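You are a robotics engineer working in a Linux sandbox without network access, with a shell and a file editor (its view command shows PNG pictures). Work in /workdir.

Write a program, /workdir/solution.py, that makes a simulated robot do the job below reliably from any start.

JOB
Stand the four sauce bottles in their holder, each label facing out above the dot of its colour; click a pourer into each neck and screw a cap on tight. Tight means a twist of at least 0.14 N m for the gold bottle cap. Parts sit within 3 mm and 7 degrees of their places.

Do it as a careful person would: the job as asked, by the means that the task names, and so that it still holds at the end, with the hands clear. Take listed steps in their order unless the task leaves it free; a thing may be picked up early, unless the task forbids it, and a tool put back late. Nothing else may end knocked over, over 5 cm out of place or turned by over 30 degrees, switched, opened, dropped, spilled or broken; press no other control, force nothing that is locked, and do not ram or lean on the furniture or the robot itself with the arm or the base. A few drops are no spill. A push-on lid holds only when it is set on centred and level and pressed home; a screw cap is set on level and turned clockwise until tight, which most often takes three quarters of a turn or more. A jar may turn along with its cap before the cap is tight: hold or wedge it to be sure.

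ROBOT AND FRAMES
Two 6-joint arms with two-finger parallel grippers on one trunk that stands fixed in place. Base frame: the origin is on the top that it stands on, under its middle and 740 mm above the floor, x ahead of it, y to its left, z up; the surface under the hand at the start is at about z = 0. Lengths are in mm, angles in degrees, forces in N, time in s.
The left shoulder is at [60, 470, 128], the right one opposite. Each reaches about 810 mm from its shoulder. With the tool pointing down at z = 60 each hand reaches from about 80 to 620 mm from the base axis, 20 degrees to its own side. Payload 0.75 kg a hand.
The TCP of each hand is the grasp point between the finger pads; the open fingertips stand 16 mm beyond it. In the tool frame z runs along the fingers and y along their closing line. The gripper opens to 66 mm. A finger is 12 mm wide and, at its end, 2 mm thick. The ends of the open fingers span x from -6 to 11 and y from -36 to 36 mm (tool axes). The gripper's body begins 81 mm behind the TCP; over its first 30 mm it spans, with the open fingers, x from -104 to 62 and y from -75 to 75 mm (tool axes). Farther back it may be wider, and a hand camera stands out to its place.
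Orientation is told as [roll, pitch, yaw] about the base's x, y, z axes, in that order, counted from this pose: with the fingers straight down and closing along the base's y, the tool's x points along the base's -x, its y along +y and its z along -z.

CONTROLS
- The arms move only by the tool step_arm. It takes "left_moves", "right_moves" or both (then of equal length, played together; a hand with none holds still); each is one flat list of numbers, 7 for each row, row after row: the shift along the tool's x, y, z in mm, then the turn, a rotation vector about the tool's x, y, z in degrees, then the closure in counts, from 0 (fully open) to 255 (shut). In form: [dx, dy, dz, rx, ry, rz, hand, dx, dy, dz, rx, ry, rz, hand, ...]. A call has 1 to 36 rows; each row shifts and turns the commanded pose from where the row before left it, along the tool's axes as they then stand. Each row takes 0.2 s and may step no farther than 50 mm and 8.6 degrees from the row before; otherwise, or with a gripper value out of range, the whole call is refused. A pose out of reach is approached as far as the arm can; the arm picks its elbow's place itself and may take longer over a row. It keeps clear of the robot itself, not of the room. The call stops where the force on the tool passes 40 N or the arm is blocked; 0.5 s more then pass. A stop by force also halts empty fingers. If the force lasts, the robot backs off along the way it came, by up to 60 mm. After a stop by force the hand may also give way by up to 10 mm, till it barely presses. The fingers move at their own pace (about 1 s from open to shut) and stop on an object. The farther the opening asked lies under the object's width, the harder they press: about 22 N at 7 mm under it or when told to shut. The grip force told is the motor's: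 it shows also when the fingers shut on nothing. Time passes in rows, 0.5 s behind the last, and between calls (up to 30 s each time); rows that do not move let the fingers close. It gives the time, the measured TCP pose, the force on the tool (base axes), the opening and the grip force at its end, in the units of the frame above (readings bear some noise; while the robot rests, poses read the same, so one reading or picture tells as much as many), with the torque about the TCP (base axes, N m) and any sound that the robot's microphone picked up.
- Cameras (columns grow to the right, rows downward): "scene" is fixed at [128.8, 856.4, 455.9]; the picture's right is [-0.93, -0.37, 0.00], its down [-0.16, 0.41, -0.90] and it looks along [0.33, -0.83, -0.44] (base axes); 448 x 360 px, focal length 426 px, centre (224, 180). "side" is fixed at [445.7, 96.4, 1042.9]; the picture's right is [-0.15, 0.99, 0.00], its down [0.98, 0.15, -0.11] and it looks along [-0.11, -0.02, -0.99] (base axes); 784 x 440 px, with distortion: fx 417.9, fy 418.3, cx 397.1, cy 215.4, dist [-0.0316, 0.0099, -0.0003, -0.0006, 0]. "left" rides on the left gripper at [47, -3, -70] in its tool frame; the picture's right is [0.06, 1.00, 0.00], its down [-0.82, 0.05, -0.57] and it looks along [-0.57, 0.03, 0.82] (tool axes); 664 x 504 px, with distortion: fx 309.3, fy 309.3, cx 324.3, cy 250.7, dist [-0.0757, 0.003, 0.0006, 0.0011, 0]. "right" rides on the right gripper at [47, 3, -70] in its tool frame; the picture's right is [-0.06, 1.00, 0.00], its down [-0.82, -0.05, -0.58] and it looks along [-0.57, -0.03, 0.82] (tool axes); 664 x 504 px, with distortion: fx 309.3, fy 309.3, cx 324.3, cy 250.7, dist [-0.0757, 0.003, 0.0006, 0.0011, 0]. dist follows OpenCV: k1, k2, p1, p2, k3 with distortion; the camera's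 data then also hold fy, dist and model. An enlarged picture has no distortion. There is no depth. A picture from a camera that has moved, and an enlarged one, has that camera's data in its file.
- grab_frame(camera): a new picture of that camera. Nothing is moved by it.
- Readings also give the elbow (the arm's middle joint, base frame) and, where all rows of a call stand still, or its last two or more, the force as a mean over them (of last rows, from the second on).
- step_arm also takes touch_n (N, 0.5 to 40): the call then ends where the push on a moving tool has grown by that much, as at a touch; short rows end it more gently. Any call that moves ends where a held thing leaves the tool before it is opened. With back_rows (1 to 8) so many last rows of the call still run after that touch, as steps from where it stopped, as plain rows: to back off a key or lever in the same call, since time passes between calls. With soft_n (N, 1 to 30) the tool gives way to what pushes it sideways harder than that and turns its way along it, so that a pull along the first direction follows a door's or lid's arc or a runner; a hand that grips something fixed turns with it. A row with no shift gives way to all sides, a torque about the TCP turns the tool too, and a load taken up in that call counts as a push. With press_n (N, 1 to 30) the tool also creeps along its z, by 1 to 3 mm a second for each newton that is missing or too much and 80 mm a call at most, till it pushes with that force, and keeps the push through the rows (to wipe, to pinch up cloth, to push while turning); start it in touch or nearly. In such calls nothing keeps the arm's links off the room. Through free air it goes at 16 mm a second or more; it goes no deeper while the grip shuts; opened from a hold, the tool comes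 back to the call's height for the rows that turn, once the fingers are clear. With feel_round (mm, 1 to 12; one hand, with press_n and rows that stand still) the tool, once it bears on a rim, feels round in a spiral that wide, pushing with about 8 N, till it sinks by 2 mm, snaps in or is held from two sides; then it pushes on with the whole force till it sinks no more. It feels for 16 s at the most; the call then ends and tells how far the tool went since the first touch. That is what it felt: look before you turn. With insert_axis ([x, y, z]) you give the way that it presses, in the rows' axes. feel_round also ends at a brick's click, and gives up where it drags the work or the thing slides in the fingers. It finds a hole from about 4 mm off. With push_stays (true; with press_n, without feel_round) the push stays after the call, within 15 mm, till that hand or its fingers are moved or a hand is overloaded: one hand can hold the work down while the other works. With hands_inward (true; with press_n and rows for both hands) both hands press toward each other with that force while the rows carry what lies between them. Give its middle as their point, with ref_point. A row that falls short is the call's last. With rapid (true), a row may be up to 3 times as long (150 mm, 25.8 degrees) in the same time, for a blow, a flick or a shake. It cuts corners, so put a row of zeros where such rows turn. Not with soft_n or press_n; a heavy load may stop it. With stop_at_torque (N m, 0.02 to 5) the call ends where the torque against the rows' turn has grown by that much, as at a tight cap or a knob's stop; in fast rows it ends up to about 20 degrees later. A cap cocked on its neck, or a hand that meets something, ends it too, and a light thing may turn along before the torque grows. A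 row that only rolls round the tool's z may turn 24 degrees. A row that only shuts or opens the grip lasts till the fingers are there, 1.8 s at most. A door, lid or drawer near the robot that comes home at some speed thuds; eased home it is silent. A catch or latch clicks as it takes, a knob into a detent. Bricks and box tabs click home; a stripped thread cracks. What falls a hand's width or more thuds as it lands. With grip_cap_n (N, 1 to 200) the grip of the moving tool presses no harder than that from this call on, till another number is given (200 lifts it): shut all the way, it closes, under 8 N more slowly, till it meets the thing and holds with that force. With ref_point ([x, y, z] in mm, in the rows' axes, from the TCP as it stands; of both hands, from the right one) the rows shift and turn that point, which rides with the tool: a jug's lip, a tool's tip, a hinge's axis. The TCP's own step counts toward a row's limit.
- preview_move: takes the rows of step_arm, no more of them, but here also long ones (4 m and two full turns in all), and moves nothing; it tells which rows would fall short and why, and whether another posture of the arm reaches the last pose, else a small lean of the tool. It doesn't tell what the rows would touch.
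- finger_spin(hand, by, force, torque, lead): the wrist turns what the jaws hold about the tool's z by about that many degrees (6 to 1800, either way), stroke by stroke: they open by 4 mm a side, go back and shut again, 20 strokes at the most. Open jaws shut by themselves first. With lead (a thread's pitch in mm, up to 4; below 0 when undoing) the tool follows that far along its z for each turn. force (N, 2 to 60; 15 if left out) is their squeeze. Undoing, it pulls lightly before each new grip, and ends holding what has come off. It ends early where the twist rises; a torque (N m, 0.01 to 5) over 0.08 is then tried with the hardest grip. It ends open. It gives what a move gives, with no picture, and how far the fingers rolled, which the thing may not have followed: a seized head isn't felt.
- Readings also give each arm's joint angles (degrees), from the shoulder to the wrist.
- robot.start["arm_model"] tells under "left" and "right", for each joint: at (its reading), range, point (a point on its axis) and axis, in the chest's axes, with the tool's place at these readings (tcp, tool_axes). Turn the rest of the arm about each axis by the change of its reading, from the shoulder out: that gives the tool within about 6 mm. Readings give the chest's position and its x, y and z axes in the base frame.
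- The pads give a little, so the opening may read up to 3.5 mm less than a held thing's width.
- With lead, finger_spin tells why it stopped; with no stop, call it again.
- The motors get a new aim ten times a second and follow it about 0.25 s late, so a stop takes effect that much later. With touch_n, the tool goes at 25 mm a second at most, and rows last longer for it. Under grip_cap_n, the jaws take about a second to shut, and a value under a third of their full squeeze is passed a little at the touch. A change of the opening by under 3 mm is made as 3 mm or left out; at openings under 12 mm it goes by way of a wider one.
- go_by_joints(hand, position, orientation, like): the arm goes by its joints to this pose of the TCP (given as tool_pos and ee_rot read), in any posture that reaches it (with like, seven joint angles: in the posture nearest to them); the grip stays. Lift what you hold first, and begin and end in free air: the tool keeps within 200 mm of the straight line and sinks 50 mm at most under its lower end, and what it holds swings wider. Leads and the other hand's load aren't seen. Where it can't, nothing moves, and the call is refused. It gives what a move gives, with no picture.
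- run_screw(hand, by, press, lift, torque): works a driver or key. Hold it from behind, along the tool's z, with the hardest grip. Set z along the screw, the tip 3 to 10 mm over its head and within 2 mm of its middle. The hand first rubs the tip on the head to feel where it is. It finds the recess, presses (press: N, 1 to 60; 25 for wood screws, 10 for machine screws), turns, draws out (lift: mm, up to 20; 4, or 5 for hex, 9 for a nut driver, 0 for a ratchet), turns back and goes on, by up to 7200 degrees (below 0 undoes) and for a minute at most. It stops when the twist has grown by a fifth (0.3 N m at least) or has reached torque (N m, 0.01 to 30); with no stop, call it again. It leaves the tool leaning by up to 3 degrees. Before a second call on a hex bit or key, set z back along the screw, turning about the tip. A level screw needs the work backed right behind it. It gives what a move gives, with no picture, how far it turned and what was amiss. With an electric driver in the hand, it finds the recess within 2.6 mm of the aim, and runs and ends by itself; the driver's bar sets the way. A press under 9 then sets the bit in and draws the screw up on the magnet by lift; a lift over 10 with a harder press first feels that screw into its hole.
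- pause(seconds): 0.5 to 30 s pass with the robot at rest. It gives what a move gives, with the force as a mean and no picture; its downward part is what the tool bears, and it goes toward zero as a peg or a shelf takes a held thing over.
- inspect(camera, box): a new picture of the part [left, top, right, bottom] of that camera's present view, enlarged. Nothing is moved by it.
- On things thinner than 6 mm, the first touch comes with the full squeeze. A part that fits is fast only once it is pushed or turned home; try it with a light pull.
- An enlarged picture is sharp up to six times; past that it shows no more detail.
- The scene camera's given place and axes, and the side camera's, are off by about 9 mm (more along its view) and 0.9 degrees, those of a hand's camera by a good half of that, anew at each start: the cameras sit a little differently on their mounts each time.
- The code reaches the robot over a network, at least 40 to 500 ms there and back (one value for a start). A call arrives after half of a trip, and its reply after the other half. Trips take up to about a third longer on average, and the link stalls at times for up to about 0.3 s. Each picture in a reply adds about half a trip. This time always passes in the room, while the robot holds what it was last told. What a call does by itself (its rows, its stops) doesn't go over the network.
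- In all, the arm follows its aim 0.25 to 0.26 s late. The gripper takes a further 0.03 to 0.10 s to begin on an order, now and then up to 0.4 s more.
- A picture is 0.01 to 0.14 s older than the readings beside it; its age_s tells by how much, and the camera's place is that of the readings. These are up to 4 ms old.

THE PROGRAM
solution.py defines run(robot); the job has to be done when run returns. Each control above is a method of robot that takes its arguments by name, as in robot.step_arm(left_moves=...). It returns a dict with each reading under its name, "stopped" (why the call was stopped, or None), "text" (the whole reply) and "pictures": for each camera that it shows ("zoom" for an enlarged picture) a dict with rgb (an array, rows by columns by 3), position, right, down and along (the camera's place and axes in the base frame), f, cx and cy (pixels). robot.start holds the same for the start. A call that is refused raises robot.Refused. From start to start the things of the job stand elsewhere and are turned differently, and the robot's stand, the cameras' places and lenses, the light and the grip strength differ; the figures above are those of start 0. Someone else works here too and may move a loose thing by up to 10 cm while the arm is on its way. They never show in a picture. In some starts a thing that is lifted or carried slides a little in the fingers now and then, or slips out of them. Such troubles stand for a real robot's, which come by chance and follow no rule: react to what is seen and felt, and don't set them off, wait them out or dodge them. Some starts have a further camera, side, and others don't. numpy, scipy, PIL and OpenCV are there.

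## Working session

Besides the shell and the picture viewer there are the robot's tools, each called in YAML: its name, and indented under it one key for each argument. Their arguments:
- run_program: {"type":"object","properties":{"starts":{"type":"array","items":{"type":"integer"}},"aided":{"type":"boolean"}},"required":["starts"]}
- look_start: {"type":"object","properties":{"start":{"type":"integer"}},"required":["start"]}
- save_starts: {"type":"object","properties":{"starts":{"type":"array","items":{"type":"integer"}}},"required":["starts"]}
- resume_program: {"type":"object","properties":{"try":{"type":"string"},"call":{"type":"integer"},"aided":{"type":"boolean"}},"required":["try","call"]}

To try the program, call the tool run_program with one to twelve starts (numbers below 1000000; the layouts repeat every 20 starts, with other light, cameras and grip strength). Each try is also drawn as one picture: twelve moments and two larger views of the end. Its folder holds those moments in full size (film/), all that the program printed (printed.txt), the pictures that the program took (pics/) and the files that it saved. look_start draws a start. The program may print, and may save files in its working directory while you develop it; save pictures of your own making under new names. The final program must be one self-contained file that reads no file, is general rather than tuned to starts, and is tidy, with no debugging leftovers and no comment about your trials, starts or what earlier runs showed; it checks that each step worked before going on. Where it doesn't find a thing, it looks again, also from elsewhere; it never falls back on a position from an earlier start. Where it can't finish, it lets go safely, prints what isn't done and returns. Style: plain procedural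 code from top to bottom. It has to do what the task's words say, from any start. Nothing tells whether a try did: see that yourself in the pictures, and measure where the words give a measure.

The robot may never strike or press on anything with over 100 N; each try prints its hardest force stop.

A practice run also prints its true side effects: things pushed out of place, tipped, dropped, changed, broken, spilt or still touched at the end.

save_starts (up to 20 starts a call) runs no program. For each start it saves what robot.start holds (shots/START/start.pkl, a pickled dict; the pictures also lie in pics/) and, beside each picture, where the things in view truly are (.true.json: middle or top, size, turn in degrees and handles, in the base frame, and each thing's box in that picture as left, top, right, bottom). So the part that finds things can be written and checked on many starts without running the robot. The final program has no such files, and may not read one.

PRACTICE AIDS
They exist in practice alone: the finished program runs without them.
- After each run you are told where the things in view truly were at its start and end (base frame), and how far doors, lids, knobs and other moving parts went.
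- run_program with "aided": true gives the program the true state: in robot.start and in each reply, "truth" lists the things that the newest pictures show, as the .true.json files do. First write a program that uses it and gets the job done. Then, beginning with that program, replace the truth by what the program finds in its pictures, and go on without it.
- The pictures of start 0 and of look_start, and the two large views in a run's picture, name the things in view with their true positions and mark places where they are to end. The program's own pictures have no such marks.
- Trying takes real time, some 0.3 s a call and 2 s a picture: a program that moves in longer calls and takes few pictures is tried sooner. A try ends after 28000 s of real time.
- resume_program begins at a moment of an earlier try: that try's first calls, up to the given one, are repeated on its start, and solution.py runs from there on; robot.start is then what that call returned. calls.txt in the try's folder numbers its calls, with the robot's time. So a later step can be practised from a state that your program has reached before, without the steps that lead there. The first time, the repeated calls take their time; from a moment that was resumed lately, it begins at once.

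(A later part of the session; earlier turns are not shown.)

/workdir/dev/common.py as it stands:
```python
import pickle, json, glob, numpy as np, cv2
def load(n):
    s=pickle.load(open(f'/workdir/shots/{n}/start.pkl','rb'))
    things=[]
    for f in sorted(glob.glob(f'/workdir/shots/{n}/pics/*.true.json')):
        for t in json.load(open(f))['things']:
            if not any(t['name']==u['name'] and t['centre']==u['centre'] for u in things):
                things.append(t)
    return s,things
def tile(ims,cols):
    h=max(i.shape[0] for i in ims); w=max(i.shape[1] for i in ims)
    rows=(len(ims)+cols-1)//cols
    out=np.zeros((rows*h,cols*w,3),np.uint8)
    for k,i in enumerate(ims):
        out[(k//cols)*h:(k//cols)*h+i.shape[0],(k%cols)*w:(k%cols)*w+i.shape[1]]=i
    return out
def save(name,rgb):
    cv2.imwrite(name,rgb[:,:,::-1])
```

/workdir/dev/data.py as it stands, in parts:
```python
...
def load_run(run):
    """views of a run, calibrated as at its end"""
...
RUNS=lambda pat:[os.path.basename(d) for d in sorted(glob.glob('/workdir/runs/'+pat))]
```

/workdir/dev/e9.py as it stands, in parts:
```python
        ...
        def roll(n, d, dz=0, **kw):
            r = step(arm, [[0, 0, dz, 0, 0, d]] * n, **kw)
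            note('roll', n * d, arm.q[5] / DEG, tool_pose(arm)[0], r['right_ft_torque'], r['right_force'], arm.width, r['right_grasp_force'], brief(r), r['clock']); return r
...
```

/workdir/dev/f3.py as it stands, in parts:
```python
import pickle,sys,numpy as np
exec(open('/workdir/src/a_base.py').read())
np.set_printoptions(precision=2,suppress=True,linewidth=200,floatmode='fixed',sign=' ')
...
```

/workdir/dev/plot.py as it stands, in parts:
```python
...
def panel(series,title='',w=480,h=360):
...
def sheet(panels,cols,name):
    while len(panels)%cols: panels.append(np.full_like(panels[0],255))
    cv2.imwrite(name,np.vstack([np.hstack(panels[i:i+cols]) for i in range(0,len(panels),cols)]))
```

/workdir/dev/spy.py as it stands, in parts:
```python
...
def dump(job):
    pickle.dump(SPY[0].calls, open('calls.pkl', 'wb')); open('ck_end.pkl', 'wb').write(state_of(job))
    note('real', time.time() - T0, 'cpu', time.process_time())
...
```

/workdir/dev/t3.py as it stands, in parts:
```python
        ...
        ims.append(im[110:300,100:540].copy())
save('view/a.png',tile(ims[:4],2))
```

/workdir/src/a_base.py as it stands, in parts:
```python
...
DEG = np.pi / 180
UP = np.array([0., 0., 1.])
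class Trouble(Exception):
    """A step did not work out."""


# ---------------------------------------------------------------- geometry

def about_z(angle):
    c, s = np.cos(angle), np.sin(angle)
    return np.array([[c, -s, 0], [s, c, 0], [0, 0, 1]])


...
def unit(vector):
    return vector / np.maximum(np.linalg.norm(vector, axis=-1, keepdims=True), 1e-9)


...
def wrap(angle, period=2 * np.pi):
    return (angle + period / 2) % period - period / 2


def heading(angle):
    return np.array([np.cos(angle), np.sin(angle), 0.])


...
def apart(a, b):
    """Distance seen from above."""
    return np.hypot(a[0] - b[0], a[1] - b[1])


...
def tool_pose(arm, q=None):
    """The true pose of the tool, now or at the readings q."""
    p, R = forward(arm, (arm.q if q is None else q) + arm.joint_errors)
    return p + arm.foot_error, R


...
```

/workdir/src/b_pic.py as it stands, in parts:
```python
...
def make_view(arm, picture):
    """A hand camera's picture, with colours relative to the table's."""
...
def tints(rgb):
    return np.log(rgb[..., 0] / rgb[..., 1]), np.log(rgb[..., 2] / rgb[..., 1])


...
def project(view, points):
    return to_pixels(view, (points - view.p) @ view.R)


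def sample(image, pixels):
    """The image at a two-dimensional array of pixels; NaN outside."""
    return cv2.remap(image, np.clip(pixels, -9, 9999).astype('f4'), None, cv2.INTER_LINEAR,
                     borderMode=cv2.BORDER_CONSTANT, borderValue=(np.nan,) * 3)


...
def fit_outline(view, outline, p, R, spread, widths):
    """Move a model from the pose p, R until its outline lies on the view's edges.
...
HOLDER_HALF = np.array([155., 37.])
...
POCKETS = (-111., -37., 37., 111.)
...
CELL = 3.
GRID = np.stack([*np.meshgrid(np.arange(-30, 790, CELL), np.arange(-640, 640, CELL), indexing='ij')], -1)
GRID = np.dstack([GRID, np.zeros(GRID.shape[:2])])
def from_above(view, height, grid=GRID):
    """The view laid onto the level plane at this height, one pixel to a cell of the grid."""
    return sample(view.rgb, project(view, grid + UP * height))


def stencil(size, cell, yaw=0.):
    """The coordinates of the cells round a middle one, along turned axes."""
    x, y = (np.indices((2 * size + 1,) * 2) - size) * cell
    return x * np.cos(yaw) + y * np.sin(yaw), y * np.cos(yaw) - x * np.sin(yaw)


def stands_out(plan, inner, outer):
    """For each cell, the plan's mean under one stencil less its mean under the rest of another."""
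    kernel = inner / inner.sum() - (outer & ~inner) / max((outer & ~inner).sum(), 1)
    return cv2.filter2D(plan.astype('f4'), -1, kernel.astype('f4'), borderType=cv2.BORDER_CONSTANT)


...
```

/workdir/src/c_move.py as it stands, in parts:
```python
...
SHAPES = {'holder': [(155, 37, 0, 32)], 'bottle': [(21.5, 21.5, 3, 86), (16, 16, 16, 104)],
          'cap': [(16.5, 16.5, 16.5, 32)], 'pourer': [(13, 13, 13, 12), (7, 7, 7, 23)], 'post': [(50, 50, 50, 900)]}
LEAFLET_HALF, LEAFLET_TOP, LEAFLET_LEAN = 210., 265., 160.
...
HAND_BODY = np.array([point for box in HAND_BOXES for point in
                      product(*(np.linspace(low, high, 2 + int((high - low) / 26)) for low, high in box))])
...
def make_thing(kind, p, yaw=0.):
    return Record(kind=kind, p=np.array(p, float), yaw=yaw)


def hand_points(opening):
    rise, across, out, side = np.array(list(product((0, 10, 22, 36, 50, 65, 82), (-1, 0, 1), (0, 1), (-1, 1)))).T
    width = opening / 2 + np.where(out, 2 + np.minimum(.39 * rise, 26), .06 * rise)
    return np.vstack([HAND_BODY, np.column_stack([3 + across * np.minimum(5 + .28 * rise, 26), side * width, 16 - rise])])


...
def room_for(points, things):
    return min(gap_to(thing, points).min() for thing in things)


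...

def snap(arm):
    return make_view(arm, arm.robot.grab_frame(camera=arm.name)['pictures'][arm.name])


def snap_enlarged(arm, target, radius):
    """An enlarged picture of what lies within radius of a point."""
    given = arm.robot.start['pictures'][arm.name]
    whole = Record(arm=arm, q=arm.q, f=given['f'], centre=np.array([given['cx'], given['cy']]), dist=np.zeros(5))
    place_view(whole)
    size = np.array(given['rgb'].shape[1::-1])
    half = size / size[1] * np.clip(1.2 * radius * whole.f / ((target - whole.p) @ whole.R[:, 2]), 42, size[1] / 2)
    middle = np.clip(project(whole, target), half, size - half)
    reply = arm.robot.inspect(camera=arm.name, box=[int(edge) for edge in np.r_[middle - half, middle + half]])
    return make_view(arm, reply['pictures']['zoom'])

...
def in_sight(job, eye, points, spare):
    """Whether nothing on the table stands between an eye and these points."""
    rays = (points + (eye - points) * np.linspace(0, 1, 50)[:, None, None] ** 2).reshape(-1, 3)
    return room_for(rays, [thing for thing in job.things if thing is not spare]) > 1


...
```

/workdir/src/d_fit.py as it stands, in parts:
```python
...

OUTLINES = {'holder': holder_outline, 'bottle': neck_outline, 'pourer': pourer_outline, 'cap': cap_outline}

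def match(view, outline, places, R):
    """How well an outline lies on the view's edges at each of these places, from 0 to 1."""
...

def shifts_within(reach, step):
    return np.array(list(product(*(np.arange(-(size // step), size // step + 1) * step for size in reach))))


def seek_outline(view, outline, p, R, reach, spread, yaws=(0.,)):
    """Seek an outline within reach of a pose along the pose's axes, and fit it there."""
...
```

```bash
cd /workdir; cat >> src/d_fit.py <<'E'


def bottle_yaw(views, p):
    """The yaw of a bottle but for quarter turns: the direction that most edges round its neck take."""
    x, y = stencil(64, .5)
    yaws, counts = np.arange(180) * .5 * DEG, np.zeros(180)
    for view in views:
        plan = np.log(sample(view.rgb, project(view, p + np.dstack([x, y, 72 + 0 * x]))))
        slope_x, slope_y = np.nan_to_num(np.gradient(cv2.GaussianBlur(plan, (0, 0), 1.2), axis=(0, 1)))
        eye, keep, angle = view.p - p, np.hypot(x, y) < 30, np.arctan2(slope_y, slope_x)
        for height, radius in ((88, 16.5), (96, 15), (104, 14)):
            scale = (eye[2] - 72) / (eye[2] - height)
            keep &= np.hypot(x - eye[0] * (1 - scale), y - eye[1] * (1 - scale)) > radius * scale
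        level = abs(np.cos(angle - np.arctan2(y - eye[1], x - eye[0])[..., None])) > .12
        weight = np.minimum(np.hypot(slope_x, slope_y), .08) ** 2 * keep[..., None] * level
        counts += np.bincount(np.round(angle / yaws[1]).astype(int).ravel() % 180, weight.ravel(), 180)
    return yaws[(np.exp(20 * np.cos(4 * (yaws[:, None] - yaws))) @ counts).argmax()]
E
cat > /tmp/p11.py <<'E'
exec(open('/workdir/dev/data.py').read())
import time,warnings,pickle; warnings.simplefilter('ignore')
F=[]
for run in RUNS('01[34]_*'):
    job,V=load_run(run)
    for v in V:
        if not v.zoom: continue
        bs=[t for t in v.truth if t.kind=='bottle']
        t=min(bs,key=lambda t:np.linalg.norm(project(v,t.p+UP*55)-np.array(v.rgb.shape[1::-1])/2))
        f=seek_outline(v,neck_outline,t.p,np.eye(3),(12,12,0),[3,3,2,0,0,0])
        p=f.p if f and f.score>.2 else t.p
        y=bottle_yaw([v],p); y=t.yaw+wrap(y-t.yaw,np.pi/2)
        for k in range(4):
            out=heading(y-np.pi/2+k*np.pi/2); d=v.p-(p+out*21.5+UP*53)
            c=unit(d)@out
            if c<.15: continue
            u,w=stencil(50,.5); pts=p+out*21.5+UP*(53-u[...,None])+np.cross(UP,out)*w[...,None]
            im=sample(v.rgb,project(v,pts))
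            F.append(Record(im=im,label=k==0,c=c,dist=np.linalg.norm(d),name=t.name,score=f.score if f else 0,off=apart(p,t.p),dy=(y-t.yaw)/DEG,run=run,n=v.n))
pickle.dump(F,open('/tmp/F.pkl','wb'))
print(len(F),sum(f.label for f in F),np.percentile([f.score for f in F],[0,5,20,50]),np.percentile([f.off for f in F],[50,90,100]),np.percentile([abs(f.dy) for f in F],[50,90,100]))
ims=[]
for f in sorted(F,key=lambda f:(not f.label,f.name,-f.c)):
    im=np.clip(np.nan_to_num(f.im)*110,0,255).astype('u1'); cv2.putText(im,'%.2f %d'%(f.c,f.dist),(1,98),0,.35,(255,255,255)); ims.append(im)
save('view/a.png',tile(ims,14))
E
python3 /tmp/p11.py
```

```text
139 39 [0.25 0.42 0.54 0.68] [ 1.75  7.15 13.5 ] [ 1.   2.5 30.5]
```

View /workdir/view/a.png

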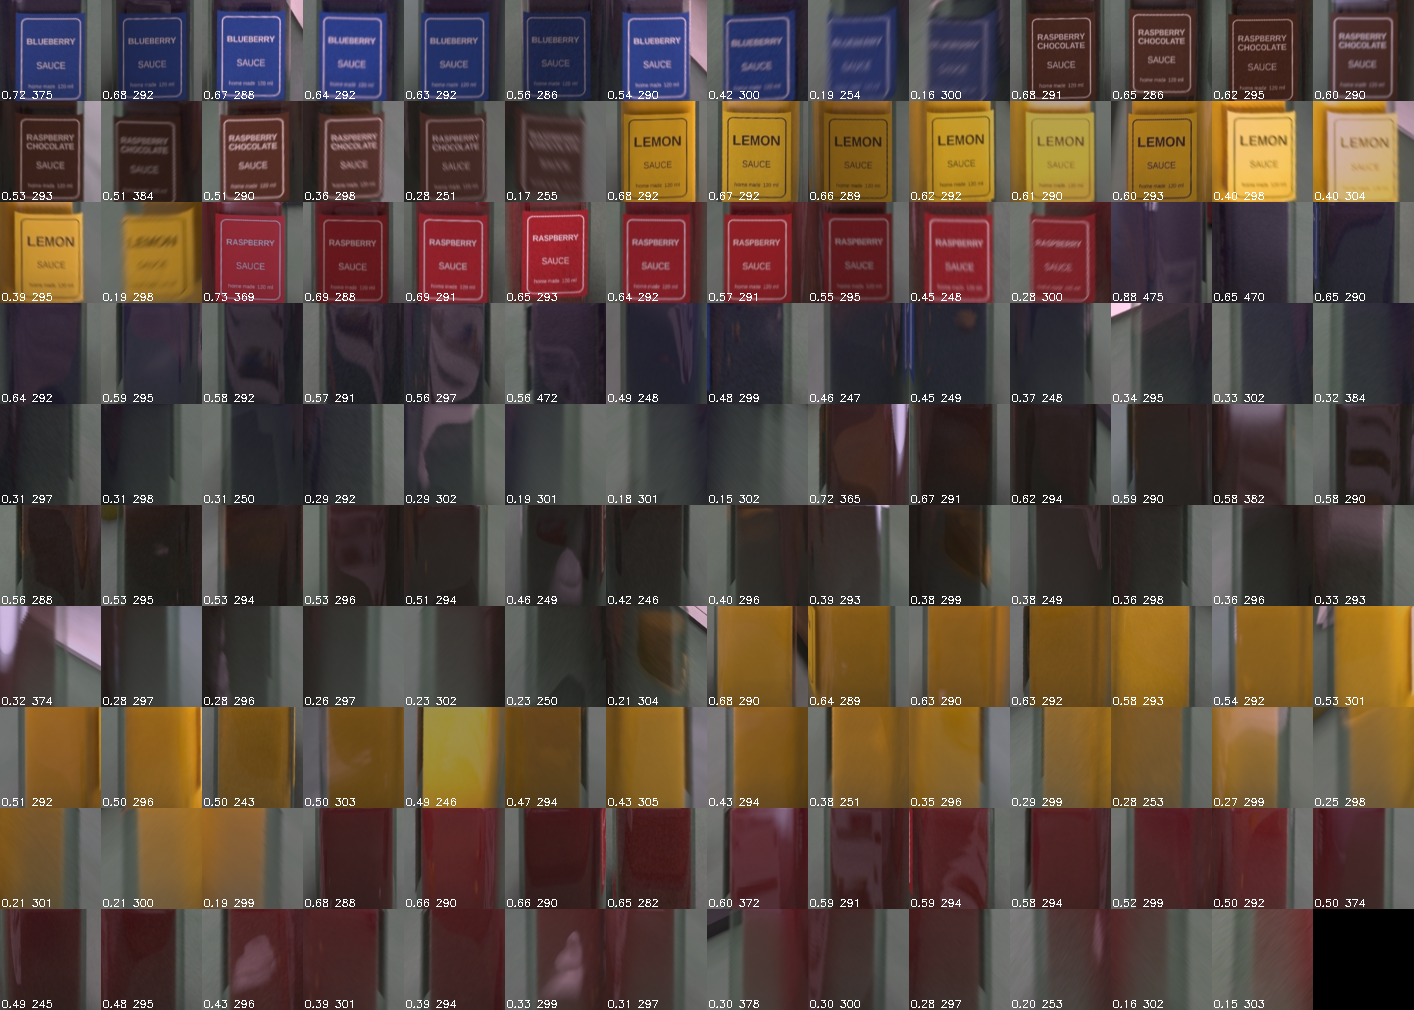

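```bash
cd /workdir; cat > /tmp/p12.py <<'E'
exec(open('/workdir/dev/data.py').read())
import pickle
from plot import panel,sheet
F=pickle.load(open('/tmp/F.pkl','rb'))
def ridge(im):
    L=np.log(im[...,1]); 
    band=cv2.GaussianBlur(L,(0,0),sigmaX=6,sigmaY=1.5)-cv2.GaussianBlur(L,(0,0),sigmaX=6,sigmaY=4)
    return band[:,38:63]
def m1(im):
    b=ridge(im)[12:-8].mean(1); return np.sqrt(np.nanmean(b**2))
def m2(im):
    b=ridge(im)[14:-8].mean(1); return np.nanmedian(abs(b))
def m3(im):
    b=abs(ridge(im).mean(1)); z=53-(np.arange(101)-50)*.5
    return np.exp(np.mean([np.log(b[(z>lo)&(z<hi)].max()) for lo,hi in ((66,77),(53,64),(41,51))]))
def m4(im):
    b=abs(ridge(im).mean(1)); z=53-(np.arange(101)-50)*.5
    return np.min([(b[(z>lo)&(z<hi)].max()) for lo,hi in ((66,77),(53,64),(41,51))])
P=[]
for m in (m1,m2,m3,m4):
    a=np.array([(f.c*290/f.dist,np.log10(m(f.im)),f.label,'lemon' in f.name) for f in F]); a=a[np.isfinite(a[:,1])]
    P.append(panel([(a[k,0],a[k,1],st) for k,st in (((a[:,2]==1)&(a[:,3]==0),'ro'),((a[:,2]==0)&(a[:,3]==0),'bo'),((a[:,2]==1)&(a[:,3]==1),'mx'),((a[:,2]==0)&(a[:,3]==1),'gx'))],m.__name__))
sheet(P,2,'view/a.png')
E
python3 /tmp/p12.py
```

```text
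(no output)
```

View /workdir/view/a.png

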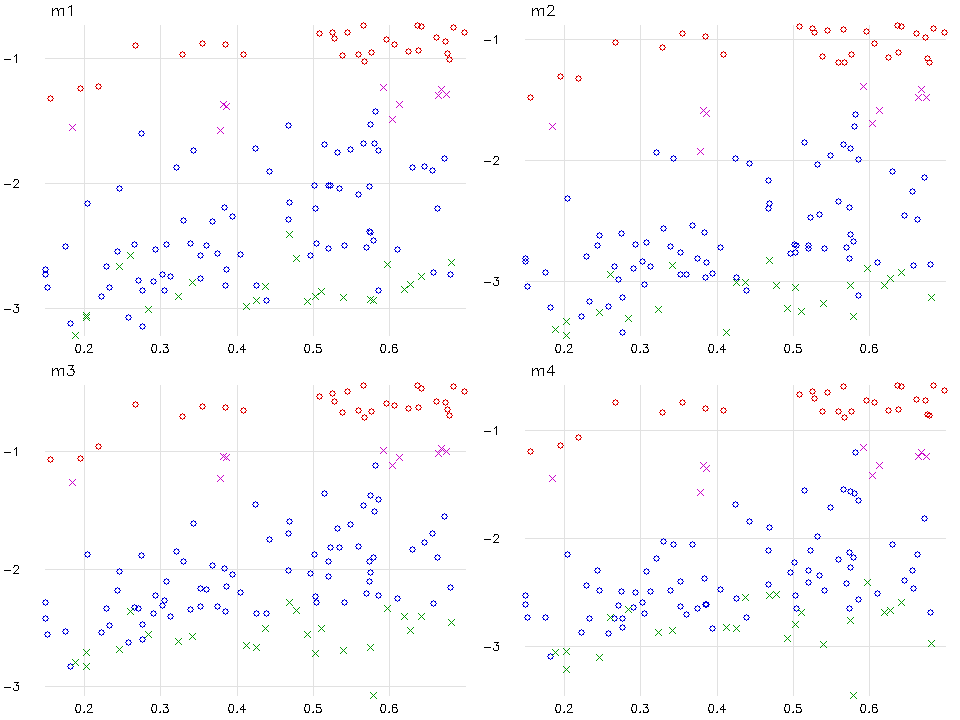

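```bash
cd /workdir; sed -i 's/L=np.log(im\[...,1\]); /L=im[...,1]/' /tmp/p12.py; python3 /tmp/p12.py
```

```text
(no output)
```

View /workdir/view/a.png

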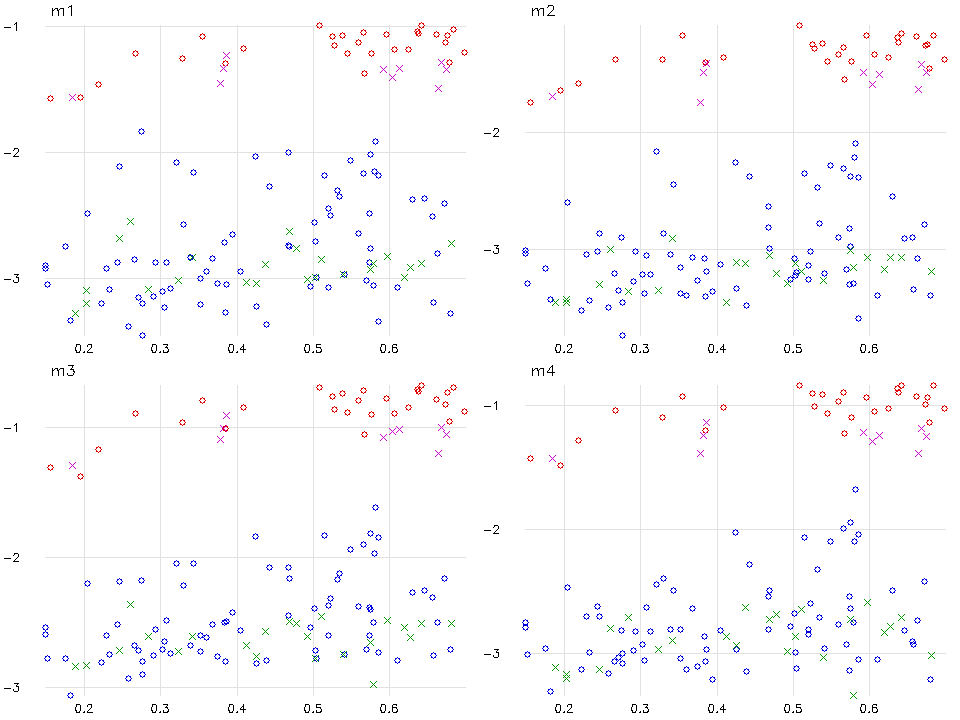

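```bash
cd /workdir; mv src/d_fit.py src/d1_fit.py; rm src/d_see.py; python3 - <<'E'
s=open('src/d1_fit.py').read()
s=s.replace("OUTLINES = {'holder': holder_outline, 'bottle': neck_outline, 'pourer': pourer_outline, 'cap': cap_outline}",
"OUTLINES = {'bottle': neck_outline, 'pourer': pourer_outline, 'cap': cap_outline}\nLEAST_MATCH = {'bottle': .3, 'pourer': .7, 'cap': .55}")
a=s.index('def shifts_within'); b=s.index('def bottle_yaw')
s=s[:a]+'''def seek_part(view, kind, p, R, reach, spread):
    """Seek a part within reach of a pose, along the pose's axes, and fit it there; None if it is not there."""
    step = max(1., np.linalg.norm(view.p - p - R[:, 2] * SHAPES[kind][-1][3]) / 220)
    places = p + np.array(list(product(*(np.arange(-(size // step), size // step + 1) * step for size in reach)))) @ R.T
    fit = fit_outline(view, OUTLINES[kind], places[match(view, OUTLINES[kind], places, R).argmax()], R, spread, (3, 2, 2))
    if fit:
        fit.score = match(view, OUTLINES[kind], fit.p[None], fit.R)[0]
    return fit if fit and fit.score > LEAST_MATCH[kind] else None


'''+s[b:]
open('src/d1_fit.py','w').write(s)
s=open('src/c_move.py').read()
s=s.replace('''def snap(arm):
    return make_view(arm, arm.robot.grab_frame(camera=arm.name)['pictures'][arm.name])
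''','''def snap(arm):
    return make_view(arm, arm.robot.grab_frame(camera=arm.name)['pictures'][arm.name])


def hide_fingers(view, opening=66.):
    """A copy of the view with the fingers blanked out."""
    p, R = tool_pose(view.arm, view.q)
    fingers, rgb = hand_points(opening)[len(HAND_BODY):], view.rgb.copy()
    for side in (-1, 1):
        pixels = project(view, p + fingers[fingers[:, 1] * side > 0] @ R.T)
        corners = np.vstack([pixels + rim for rim in product((-5, 5), repeat=2)]).astype('i4')
        cv2.fillConvexPoly(rgb, cv2.convexHull(corners), (np.nan,) * 3)
    return Record(**{**vars(view), 'rgb': rgb})
''')
open('src/c_move.py','w').write(s)
E
cat > src/d2_see.py <<'E'


# ---------------------------------------------------------------- finding the parts

def votes(views, height, test):
    """For each cell at this height, the share of the views in which it passes a colour test."""
    plans = np.array([from_above(view, height) for view in views])
    return test(plans).sum(0) / np.maximum(np.isfinite(plans[..., 1]).sum(0), 1)


def shows(view, points):
    return np.isfinite(sample(view.rgb, project(view, np.atleast_2d(points))[None])).all()


def spot_leaflet(views):
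    """The leaflet tent, by the white front of its footprint."""
    plan, best = votes(views, 2, is_white) - votes(views, 2, is_table), (.6, None, None)
    for yaw in np.arange(-45, 46, 1.5) * DEG:
        x, y = stencil(85, CELL, yaw)
        inner, outer = ((x > -rim) & (x < 100) & (abs(y) < LEAFLET_HALF + rim) for rim in (0, 18))
        score = stands_out(plan, inner & ((x < 18) | (abs(y) > LEAFLET_HALF - 18)), outer & ~inner)
        if score.max() > best[0]:
            best = score.max(), GRID.reshape(-1, 3)[score.argmax()], yaw
    return [] if best[1] is None else [make_thing('leaflet', *best[1:])]


def confirm_part(views, kind, p):
    """The part that stands near p, if one of the steepest views shows its outline."""
    top = p + UP * SHAPES[kind][-1][3]
    views = sorted((view for view in views if shows(view, top)), key=lambda view: apart(view.p, p))[:3]
    fits = [fit for fit in (seek_part(view, kind, p, np.eye(3), (15, 15, 0), [3, 3, 0, 0, 0, 0]) for view in views) if fit]
    if not fits:
        return None
    fit = max(fits, key=lambda fit: fit.score - apart(fit.view.p, p) / 1000)
    part = make_thing(kind, fit.p, bottle_yaw(views, fit.p) if kind == 'bottle' else 0.)
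    part.score = fit.score
    return part


def spot_parts(views, known):
    """The bottles, caps and pourers that stand clear of the known things, the likeliest first.

    A part is where no view sees through to the table and many views show its colour.
    """
    def solid(*heights):
        return np.min([np.clip(1 - votes(views, height, is_table) / .5, 0, 1) for height in heights], 0)

    radius = np.hypot(*stencil(16, CELL))
    plans = {'bottle': (solid(25, 50, 75), 17, 33, 45),
             'cap': (np.minimum(votes(views, 12, is_gold), votes(views, 26, is_gold)) * solid(16), 13, 22, 30),
             'pourer': (votes(views, 11, is_white) * solid(11), 11, 17, 24)}
    found = []
    for kind, (plan, core, near, far) in plans.items():
        score = stands_out(plan, radius < core, (radius > near) & (radius < far))
        peaks = (score >= cv2.dilate(score, (radius < near).astype('u1'))) & (score > .2)
        for value, p in sorted(zip(score[peaks], GRID[peaks]), key=lambda peak: -peak[0]):
            part = room_for(p[None] + 5 * UP, known + found) > core * .6 and confirm_part(views, kind, p)
            if part and room_for(part.p[None] + 5 * UP, known + found) > core * .6:
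                part.score *= value
                found.append(part)
    return sorted(found, key=lambda part: -part.score)


# ---------------------------------------------------------------- colours and labels

COLOURS = ('brown', 'red', 'yellow', 'blue')
# Red and blue tint of each colour: for the sauce against the table, for the dot against the wood.
SAUCE_TINTS = np.array([[.35, 0], [.95, .15], [.35, -1.2], [.15, .4]])
DOT_TINTS = np.array([[.04, .16], [.7, .4], [-.05, -.8], [-.5, .9]])


def sharpness(job, eye, point, out, spare):
    """How well an upright face at this point shows from an eye, in pixels for each mm of its height."""
    return 309 * max((eye - point) @ out, 0) / np.sum((eye - point) ** 2) * in_sight(job, eye, point[None], spare)


def read_dots(job, views):
    """Turn the holder's yaw so that its dots are on its -y side, and give each slot its colour."""
    holder, R = job.holder, about_z(job.holder.yaw)
    patch = np.array(list(product((-3, 0, 3, -20, -17, 17, 20), (0,), (-2, 0, 2)))) @ R.T
    seen = np.full((2, 4, 3), np.nan)
    for (face, side), k in product(enumerate((-1, 1)), range(4)):
        dot = holder.p + R @ [-side * POCKETS[k], side * HOLDER_HALF[1], 16]

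        def worth(eye):
            return sharpness(job, eye, dot, R[:, 1] * side, holder)

        def quality(view):
            return worth(view.p) * view.f[0] / 309 * shows(view, dot + patch)

        if max(map(quality, views)) < .2 and not (face and np.nanmax(abs(seen[0]), initial=0) > .5):
            views = views + [view for view in [look_sideways(job, dot, 110, worth)] if view]
        view = max(views, key=quality)
        if quality(view) > .12:
            colours = np.log(sample(view.rgb, project(view, dot + patch)[None])[0])
            seen[face, k] = np.median(colours[:9], 0) - np.median(colours[9:], 0)
    face = np.nansum(np.linalg.norm(seen, axis=2) - .2, 1).argmax()
    dots = seen[face][:, ::2] - seen[face][:, 1:2]
    order = min(permutations(range(4)), key=lambda order: np.nansum((dots - DOT_TINTS[list(order)]) ** 2))
    holder.yaw += np.pi * face
    job.slots = [Record(x=x, colour=colour, parts=[], done=0) for x, colour in zip(POCKETS, order)]


def bottle_faces(bottle):
    """The middle and the outward direction of each face, beginning with its -y side."""
    return [(bottle.p + out * 21.5 + UP * 53, out) for out in (heading(bottle.yaw + k * np.pi / 2) for k in (-1, 0, 1, 2))]


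def weigh_faces(job, view, bottle):
    """Add to each face what this view tells for its bearing the label: lines of print, or none."""
    down, across = stencil(50, .5)
    for k, (middle, out) in enumerate(bottle_faces(bottle)):
        if sharpness(job, view.p, middle, out, bottle) > .2:
            face = sample(view.rgb, project(view, middle - UP * down[..., None] + np.cross(UP, out) * across[..., None]))
            fine, coarse = (cv2.GaussianBlur(face[:, 32:69, 1].mean(1), (1, 0), 0, sigmaY=size).ravel() for size in (1.5, 4))
            bottle.faces[k] += np.nan_to_num(np.clip(np.log10(np.std((fine - coarse)[12:-8]) / .018), -.6, .6))


def label_margin(bottle):
    return np.diff(np.sort(bottle.faces))[-1]


def look_at_bottle(job, bottle):
    """One more look at a bottle from the side, at the faces that tell most; False if none can be seen."""
    open_faces = [face for face, weight in zip(bottle_faces(bottle), bottle.faces) if weight > bottle.faces.max() - .3]

    def worth(eye):
        shown = [sharpness(job, eye, middle, out, bottle) for middle, out in open_faces]
        return sum(min(value, .5) for value in shown if value > .25) * all(apart(eye, old) > 40 for old in bottle.eyes)

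    view = look_sideways(job, bottle.p + UP * 55, 68, worth)
    if view is None:
        return False
    fit = seek_part(view, 'bottle', bottle.p, np.eye(3), (14, 14, 0), [3, 3, 1, 0, 0, 0])
    bottle.eyes.append(view.p)
    if fit is None:
        raise Lost('a bottle is not where it was')
    bottle.p, bottle.yaw = fit.p, bottle.yaw + wrap(bottle_yaw([view], fit.p) - bottle.yaw, np.pi / 2)
    body = sample(view.rgb, project(view, bottle.p + np.outer(np.arange(30, 70, 2), UP))[None])
    bottle.tint = np.nanmedian(tints(body[0]), 1)
    weigh_faces(job, view, bottle)
    return True


def read_label(job, bottle):
    """Look till it is clear which face bears the label, and turn the bottle's yaw to put it on its -y side."""
    bottle.eyes = []
    while label_margin(bottle) < .3 and len(bottle.eyes) < 5 and look_at_bottle(job, bottle):
        pass
    face = bottle.faces.argmax()
    bottle.yaw, bottle.faces = bottle.yaw + face * np.pi / 2, np.roll(bottle.faces, -face)
E
python3 - <<'E'
s=open('/workdir/src/c_move.py').read()
s=s.replace("return Record(kind=kind, p=np.array(p, float), yaw=yaw)","return Record(kind=kind, p=np.array(p, float), yaw=yaw, faces=np.zeros(4), tint=None)")
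open('/workdir/src/c_move.py','w').write(s)
s=open('/workdir/src/a_base.py').read()
s=s.replace('''    """A step did not work out."""
''','''    """A step did not work out."""


class Lost(Trouble):
    """A thing is no longer where it was last seen."""
''')
open('/workdir/src/a_base.py','w').write(s)
E
cat > /tmp/p9.py <<'E'
exec(open('/workdir/dev/data.py').read())
import time,warnings; warnings.simplefilter('ignore')
def look_sideways(*a): return None
for run in RUNS('01[34]_*'):
    job,V=load_run(run); S=[v for v in V if v.n<=48 and not v.zoom][:20]
    T=[]
    for v in S:
        for t in v.truth:
            if not any(o.kind==t.kind and apart(o.p,t.p)<10 for o in T): T.append(t)
    H=[hide_fingers(v) for v in S]; t0=time.time()
    L=spot_leaflet(H[:12])
    F=spot_parts(H[:12],[job.holder,job.things[0]]+L); s=''
    for kind in ('bottle','cap','pourer'):
        s+=' |'
        for f in [f for f in F if f.kind==kind][:7]:
            t=min([t for t in T if t.kind==kind],key=lambda t:apart(f.p,t.p))
            s+=' %.2f/%.0f'%(f.score,apart(f.p,t.p))+('/%.0f'%(wrap(f.yaw-t.yaw,np.pi/2)/DEG) if kind=='bottle' else '')
    y=job.holder.yaw; job.holder.yaw+=np.pi*(hash(run)%2); read_dots(job,H)
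    print(run[4:].ljust(7),s,round(time.time()-t0,1),round(wrap(job.holder.yaw-y)/DEG),[s.colour for s in job.slots])
    r=[]
    for v in V:
        if v.zoom:
            t=min([t for t in v.truth if t.kind=='bottle'],key=lambda t:np.linalg.norm(project(v,t.p+UP*55)-np.array(v.rgb.shape[1::-1])/2))
            own=min(job.things,key=lambda o:apart(o.p,t.p)); f=seek_part(v,'bottle',t.p,np.eye(3),(14,14,0),[3,3,1,0,0,0])
            if not f: r.append('none'); continue
            own.p=f.p; own.yaw=t.yaw+wrap(bottle_yaw([v],f.p)-t.yaw,np.pi/2); own.faces=np.zeros(4); weigh_faces(job,v,own)
            body=sample(v.rgb,project(v,own.p+np.outer(np.arange(30,70,2),UP))[None]); tint=np.nanmedian(tints(body[0]),1); d=np.linalg.norm(SAUCE_TINTS-tint,axis=1)
            r.append(t.name[0]+'=%s%.1f '%(COLOURS[d.argmin()][:2],np.diff(np.sort(d))[0])+','.join('%.0f'%(x*10) for x in own.faces))
    print('       ',' | '.join(r))
E
python3 /tmp/p9.py
```

```text
start0   | 0.98/2/-1 0.97/3/-1 0.91/1/0 0.84/1/-17 | 0.80/3 0.73/2 0.68/2 0.61/2 | 0.98/2 0.93/1 0.89/2 0.85/3 10.2 0 [0, 1, 2, 3]
        c=br0.4 6,0,0,-6 | c=br0.4 0,0,-6,0 | r=re0.6 5,0,0,0 | r=re0.0 0,-6,-6,0 | l=ye1.2 4,0,0,0 | l=ye1.1 0,0,-6,-6 | b=bl0.4 6,0,0,0 | b=bl0.4 6,0,0,-6
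start1   | 0.89/1/0 0.85/1/2 0.81/0/-1 0.70/1/-3 | 0.66/1 0.55/1 0.53/1 0.48/2 | 0.95/0 0.94/1 0.92/0 0.61/1 9.0 0 [0, 1, 2, 3]
        c=br0.3 2,0,0,-6 | c=br0.2 0,0,-2,-6 | r=br0.0 5,0,0,-3 | r=re0.2 0,0,-6,-6 | l=ye1.1 4,0,0,-6 | l=ye1.1 0,0,-6,0 | b=bl0.2 0,0,0,-6 | b=bl0.3 0,0,-6,0
start12  | 0.86/2/1 0.80/2/1 0.68/2/0 0.44/1/2 | 0.65/2 0.61/2 0.56/1 0.41/2 | 0.94/2 0.93/1 0.92/0 0.91/1 16.0 0 [0, 1, 2, 3]
        c=br0.4 6,0,0,0 | c=br0.3 0,0,-6,-6 | r=re0.5 5,-5,0,0 | r=re0.2 0,-3,-6,0 | l=ye0.9 5,0,0,0 | l=ye1.1 0,-6,-6,0 | b=bl0.2 6,-6,0,0 | b=bl0.1 0,0,-5,-6
start15  | 0.85/1/1 0.84/2/2 0.81/1/1 0.49/3/0 | 0.79/1 0.74/1 0.63/2 0.52/3 | 0.92/2 0.92/4 0.90/5 0.86/3 7.5 0 [0, 1, 2, 3]
        c=br0.3 6,0,0,0 | c=br0.4 0,0,-6,-6 | r=re0.3 0,0,0,-6 | r=re0.4 0,-6,-6,0 | l=ye1.2 0,-6,0,0 | l=ye1.2 0,0,0,-6 | b=bl0.4 6,0,0,-6 | b=bl0.2 0,0,-6,-6
start16  | 0.96/1/1 0.89/2/0 0.84/3/0 0.82/2/-1 | 0.63/1 0.61/0 0.58/1 0.51/1 | 0.98/2 0.98/1 0.96/1 0.95/1 9.4 0 [0, 1, 2, 3]
        c=br0.4 6,0,0,-6 | c=br0.4 0,0,-5,-6 | r=re0.3 6,0,0,-6 | r=re0.4 0,-6,0,0 | l=ye1.2 5,0,0,-6 | l=ye1.2 0,-6,-6,0 | b=bl0.4 6,0,0,0 | b=bl0.2 0,-5,-6,0
start17  | 0.95/4/-2 0.94/3/-2 0.86/3/-3 0.81/1/-2 | 0.70/1 0.68/3 0.65/2 0.43/2 | 0.95/4 0.94/3 0.92/1 0.91/1 8.5 0 [0, 1, 2, 3]
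        c=br0.4 6,-6,0,0 | none | r=re0.6 6,0,0,0 | r=re0.3 0,0,-6,0 | l=ye1.2 4,0,0,-6 | l=br0.3 0,-6,0,0 | b=bl0.3 0,-6,0,0 | b=bl0.2 0,0,-6,-4
start2   | 1.00/10/0 0.88/7/1 0.87/7/0 0.82/8/2 | 0.56/3 0.52/5 0.51/6 0.44/3 | 0.91/6 0.90/2 0.89/3 0.84/8 10.6 0 [0, 1, 2, 3]
        c=br0.3 5,-6,0,0 | c=br0.3 0,0,-6,-6 | r=re0.6 6,0,0,0 | r=re0.5 0,0,-6,0 | l=ye1.2 3,0,0,-6 | l=ye0.9 0,0,-6,-6 | b=bl0.3 4,-6,0,0 | b=bl0.1 0,0,0,-6
start5   | 0.94/2/0 0.91/1/1 0.90/1/-3 0.78/1/-0 | 0.68/2 0.51/3 0.49/1 0.42/1 | 0.93/0 0.90/1 0.88/1 0.83/1 15.2 0 [0, 1, 2, 3]
        c=bl0.1 5,0,0,-6 | c=br0.4 0,-6,-6,0 | r=re0.6 5,0,0,-6 | r=re0.3 0,-3,-6,0 | l=ye1.2 4,-6,0,0 | l=ye0.9 0,0,-6,0 | b=bl0.4 6,0,0,0 | b=bl0.3 0,0,-6,0
start7   | 0.92/2/0 0.73/2/-1 0.72/1/3 0.34/3/2 | 0.50/1 0.45/2 0.45/1 0.39/1 | 0.95/1 0.94/1 0.94/2 0.91/1 6.7 0 [0, 1, 2, 3]
        c=br0.2 6,-6,0,0 | c=br0.3 0,-6,-6,0 | r=re0.6 6,0,0,0 | r=br0.1 0,0,-4,-6 | l=ye0.2 3,0,0,-6 | l=ye1.2 0,0,-6,-6 | b=bl0.2 3,-6,0,0 | b=bl0.2 0,0,-3,-6
start9   | 0.95/2/-1 0.90/2/2 0.83/1/0 0.66/3/-4 | 0.71/4 0.61/3 0.61/2 0.54/4 | 0.89/1 0.85/2 0.83/3 0.82/1 7.0 0 [0, 1, 2, 3]
        c=br0.4 6,-6,0,0 | c=br0.4 0,-6,-6,0 | r=re0.6 6,-6,0,0 | r=re0.1 0,0,-6,0 | l=ye0.9 2,0,0,0 | l=ye1.2 0,-6,-6,0 | b=bl0.4 5,0,0,0 | b=bl0.2 0,-6,-1,0
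```

```bash
cd /workdir; cat > /tmp/p13.py <<'E'
exec(open('/workdir/dev/data.py').read())
import time,warnings; warnings.simplefilter('ignore')
from plot import panel,sheet
def sauce_tint(view,p,q=70):
    across=unit(np.cross(UP,view.p-p))
    points=p+np.array([across*u+UP*z for u,z in product(np.arange(-14,15,2),np.arange(20,72,2))])
    tint=np.array(tints(sample(view.rgb,project(view,points)[None])[0])).T
    chroma=np.linalg.norm(tint,axis=1)
    return np.median(tint[chroma>np.nanpercentile(chroma,q)],0)
D={50:{},75:{}}
for run in RUNS('01[34]_*'):
    job,V=load_run(run)
    for v in V:
        if v.zoom:
            t=min([t for t in v.truth if t.kind=='bottle'],key=lambda t:np.linalg.norm(project(v,t.p+UP*55)-np.array(v.rgb.shape[1::-1])/2))
            f=seek_part(v,'bottle',t.p,np.eye(3),(14,14,0),[3,3,1,0,0,0])
            if not f: print(run,v.n,v.file); continue
            for q in D: D[q].setdefault(t.name[0],[]).append(sauce_tint(v,f.p,q))
P=[panel([(np.array(v)[:,0],np.array(v)[:,1],{'c':'ko','r':'ro','l':'go','b':'bo'}[k]) for k,v in D[q].items()],str(q)) for q in D]
sheet(P,2,'view/a.png')
for q in D: print({k:np.median(v,0) for k,v in D[q].items()})
E
python3 /tmp/p13.py
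```

```text
014_start17 50 /workdir/runs/014_start17/pics/065_zoom.png
{'c': array([ 0.37, -0.01], dtype=float32), 'r': array([0.97, 0.14], dtype=float32), 'l': array([ 0.36, -1.3 ], dtype=float32), 'b': array([0.2 , 0.38], dtype=float32)}
{'c': array([ 0.43, -0.01], dtype=float32), 'r': array([1.05, 0.16], dtype=float32), 'l': array([ 0.37, -1.4 ], dtype=float32), 'b': array([0.22, 0.45], dtype=float32)}
```

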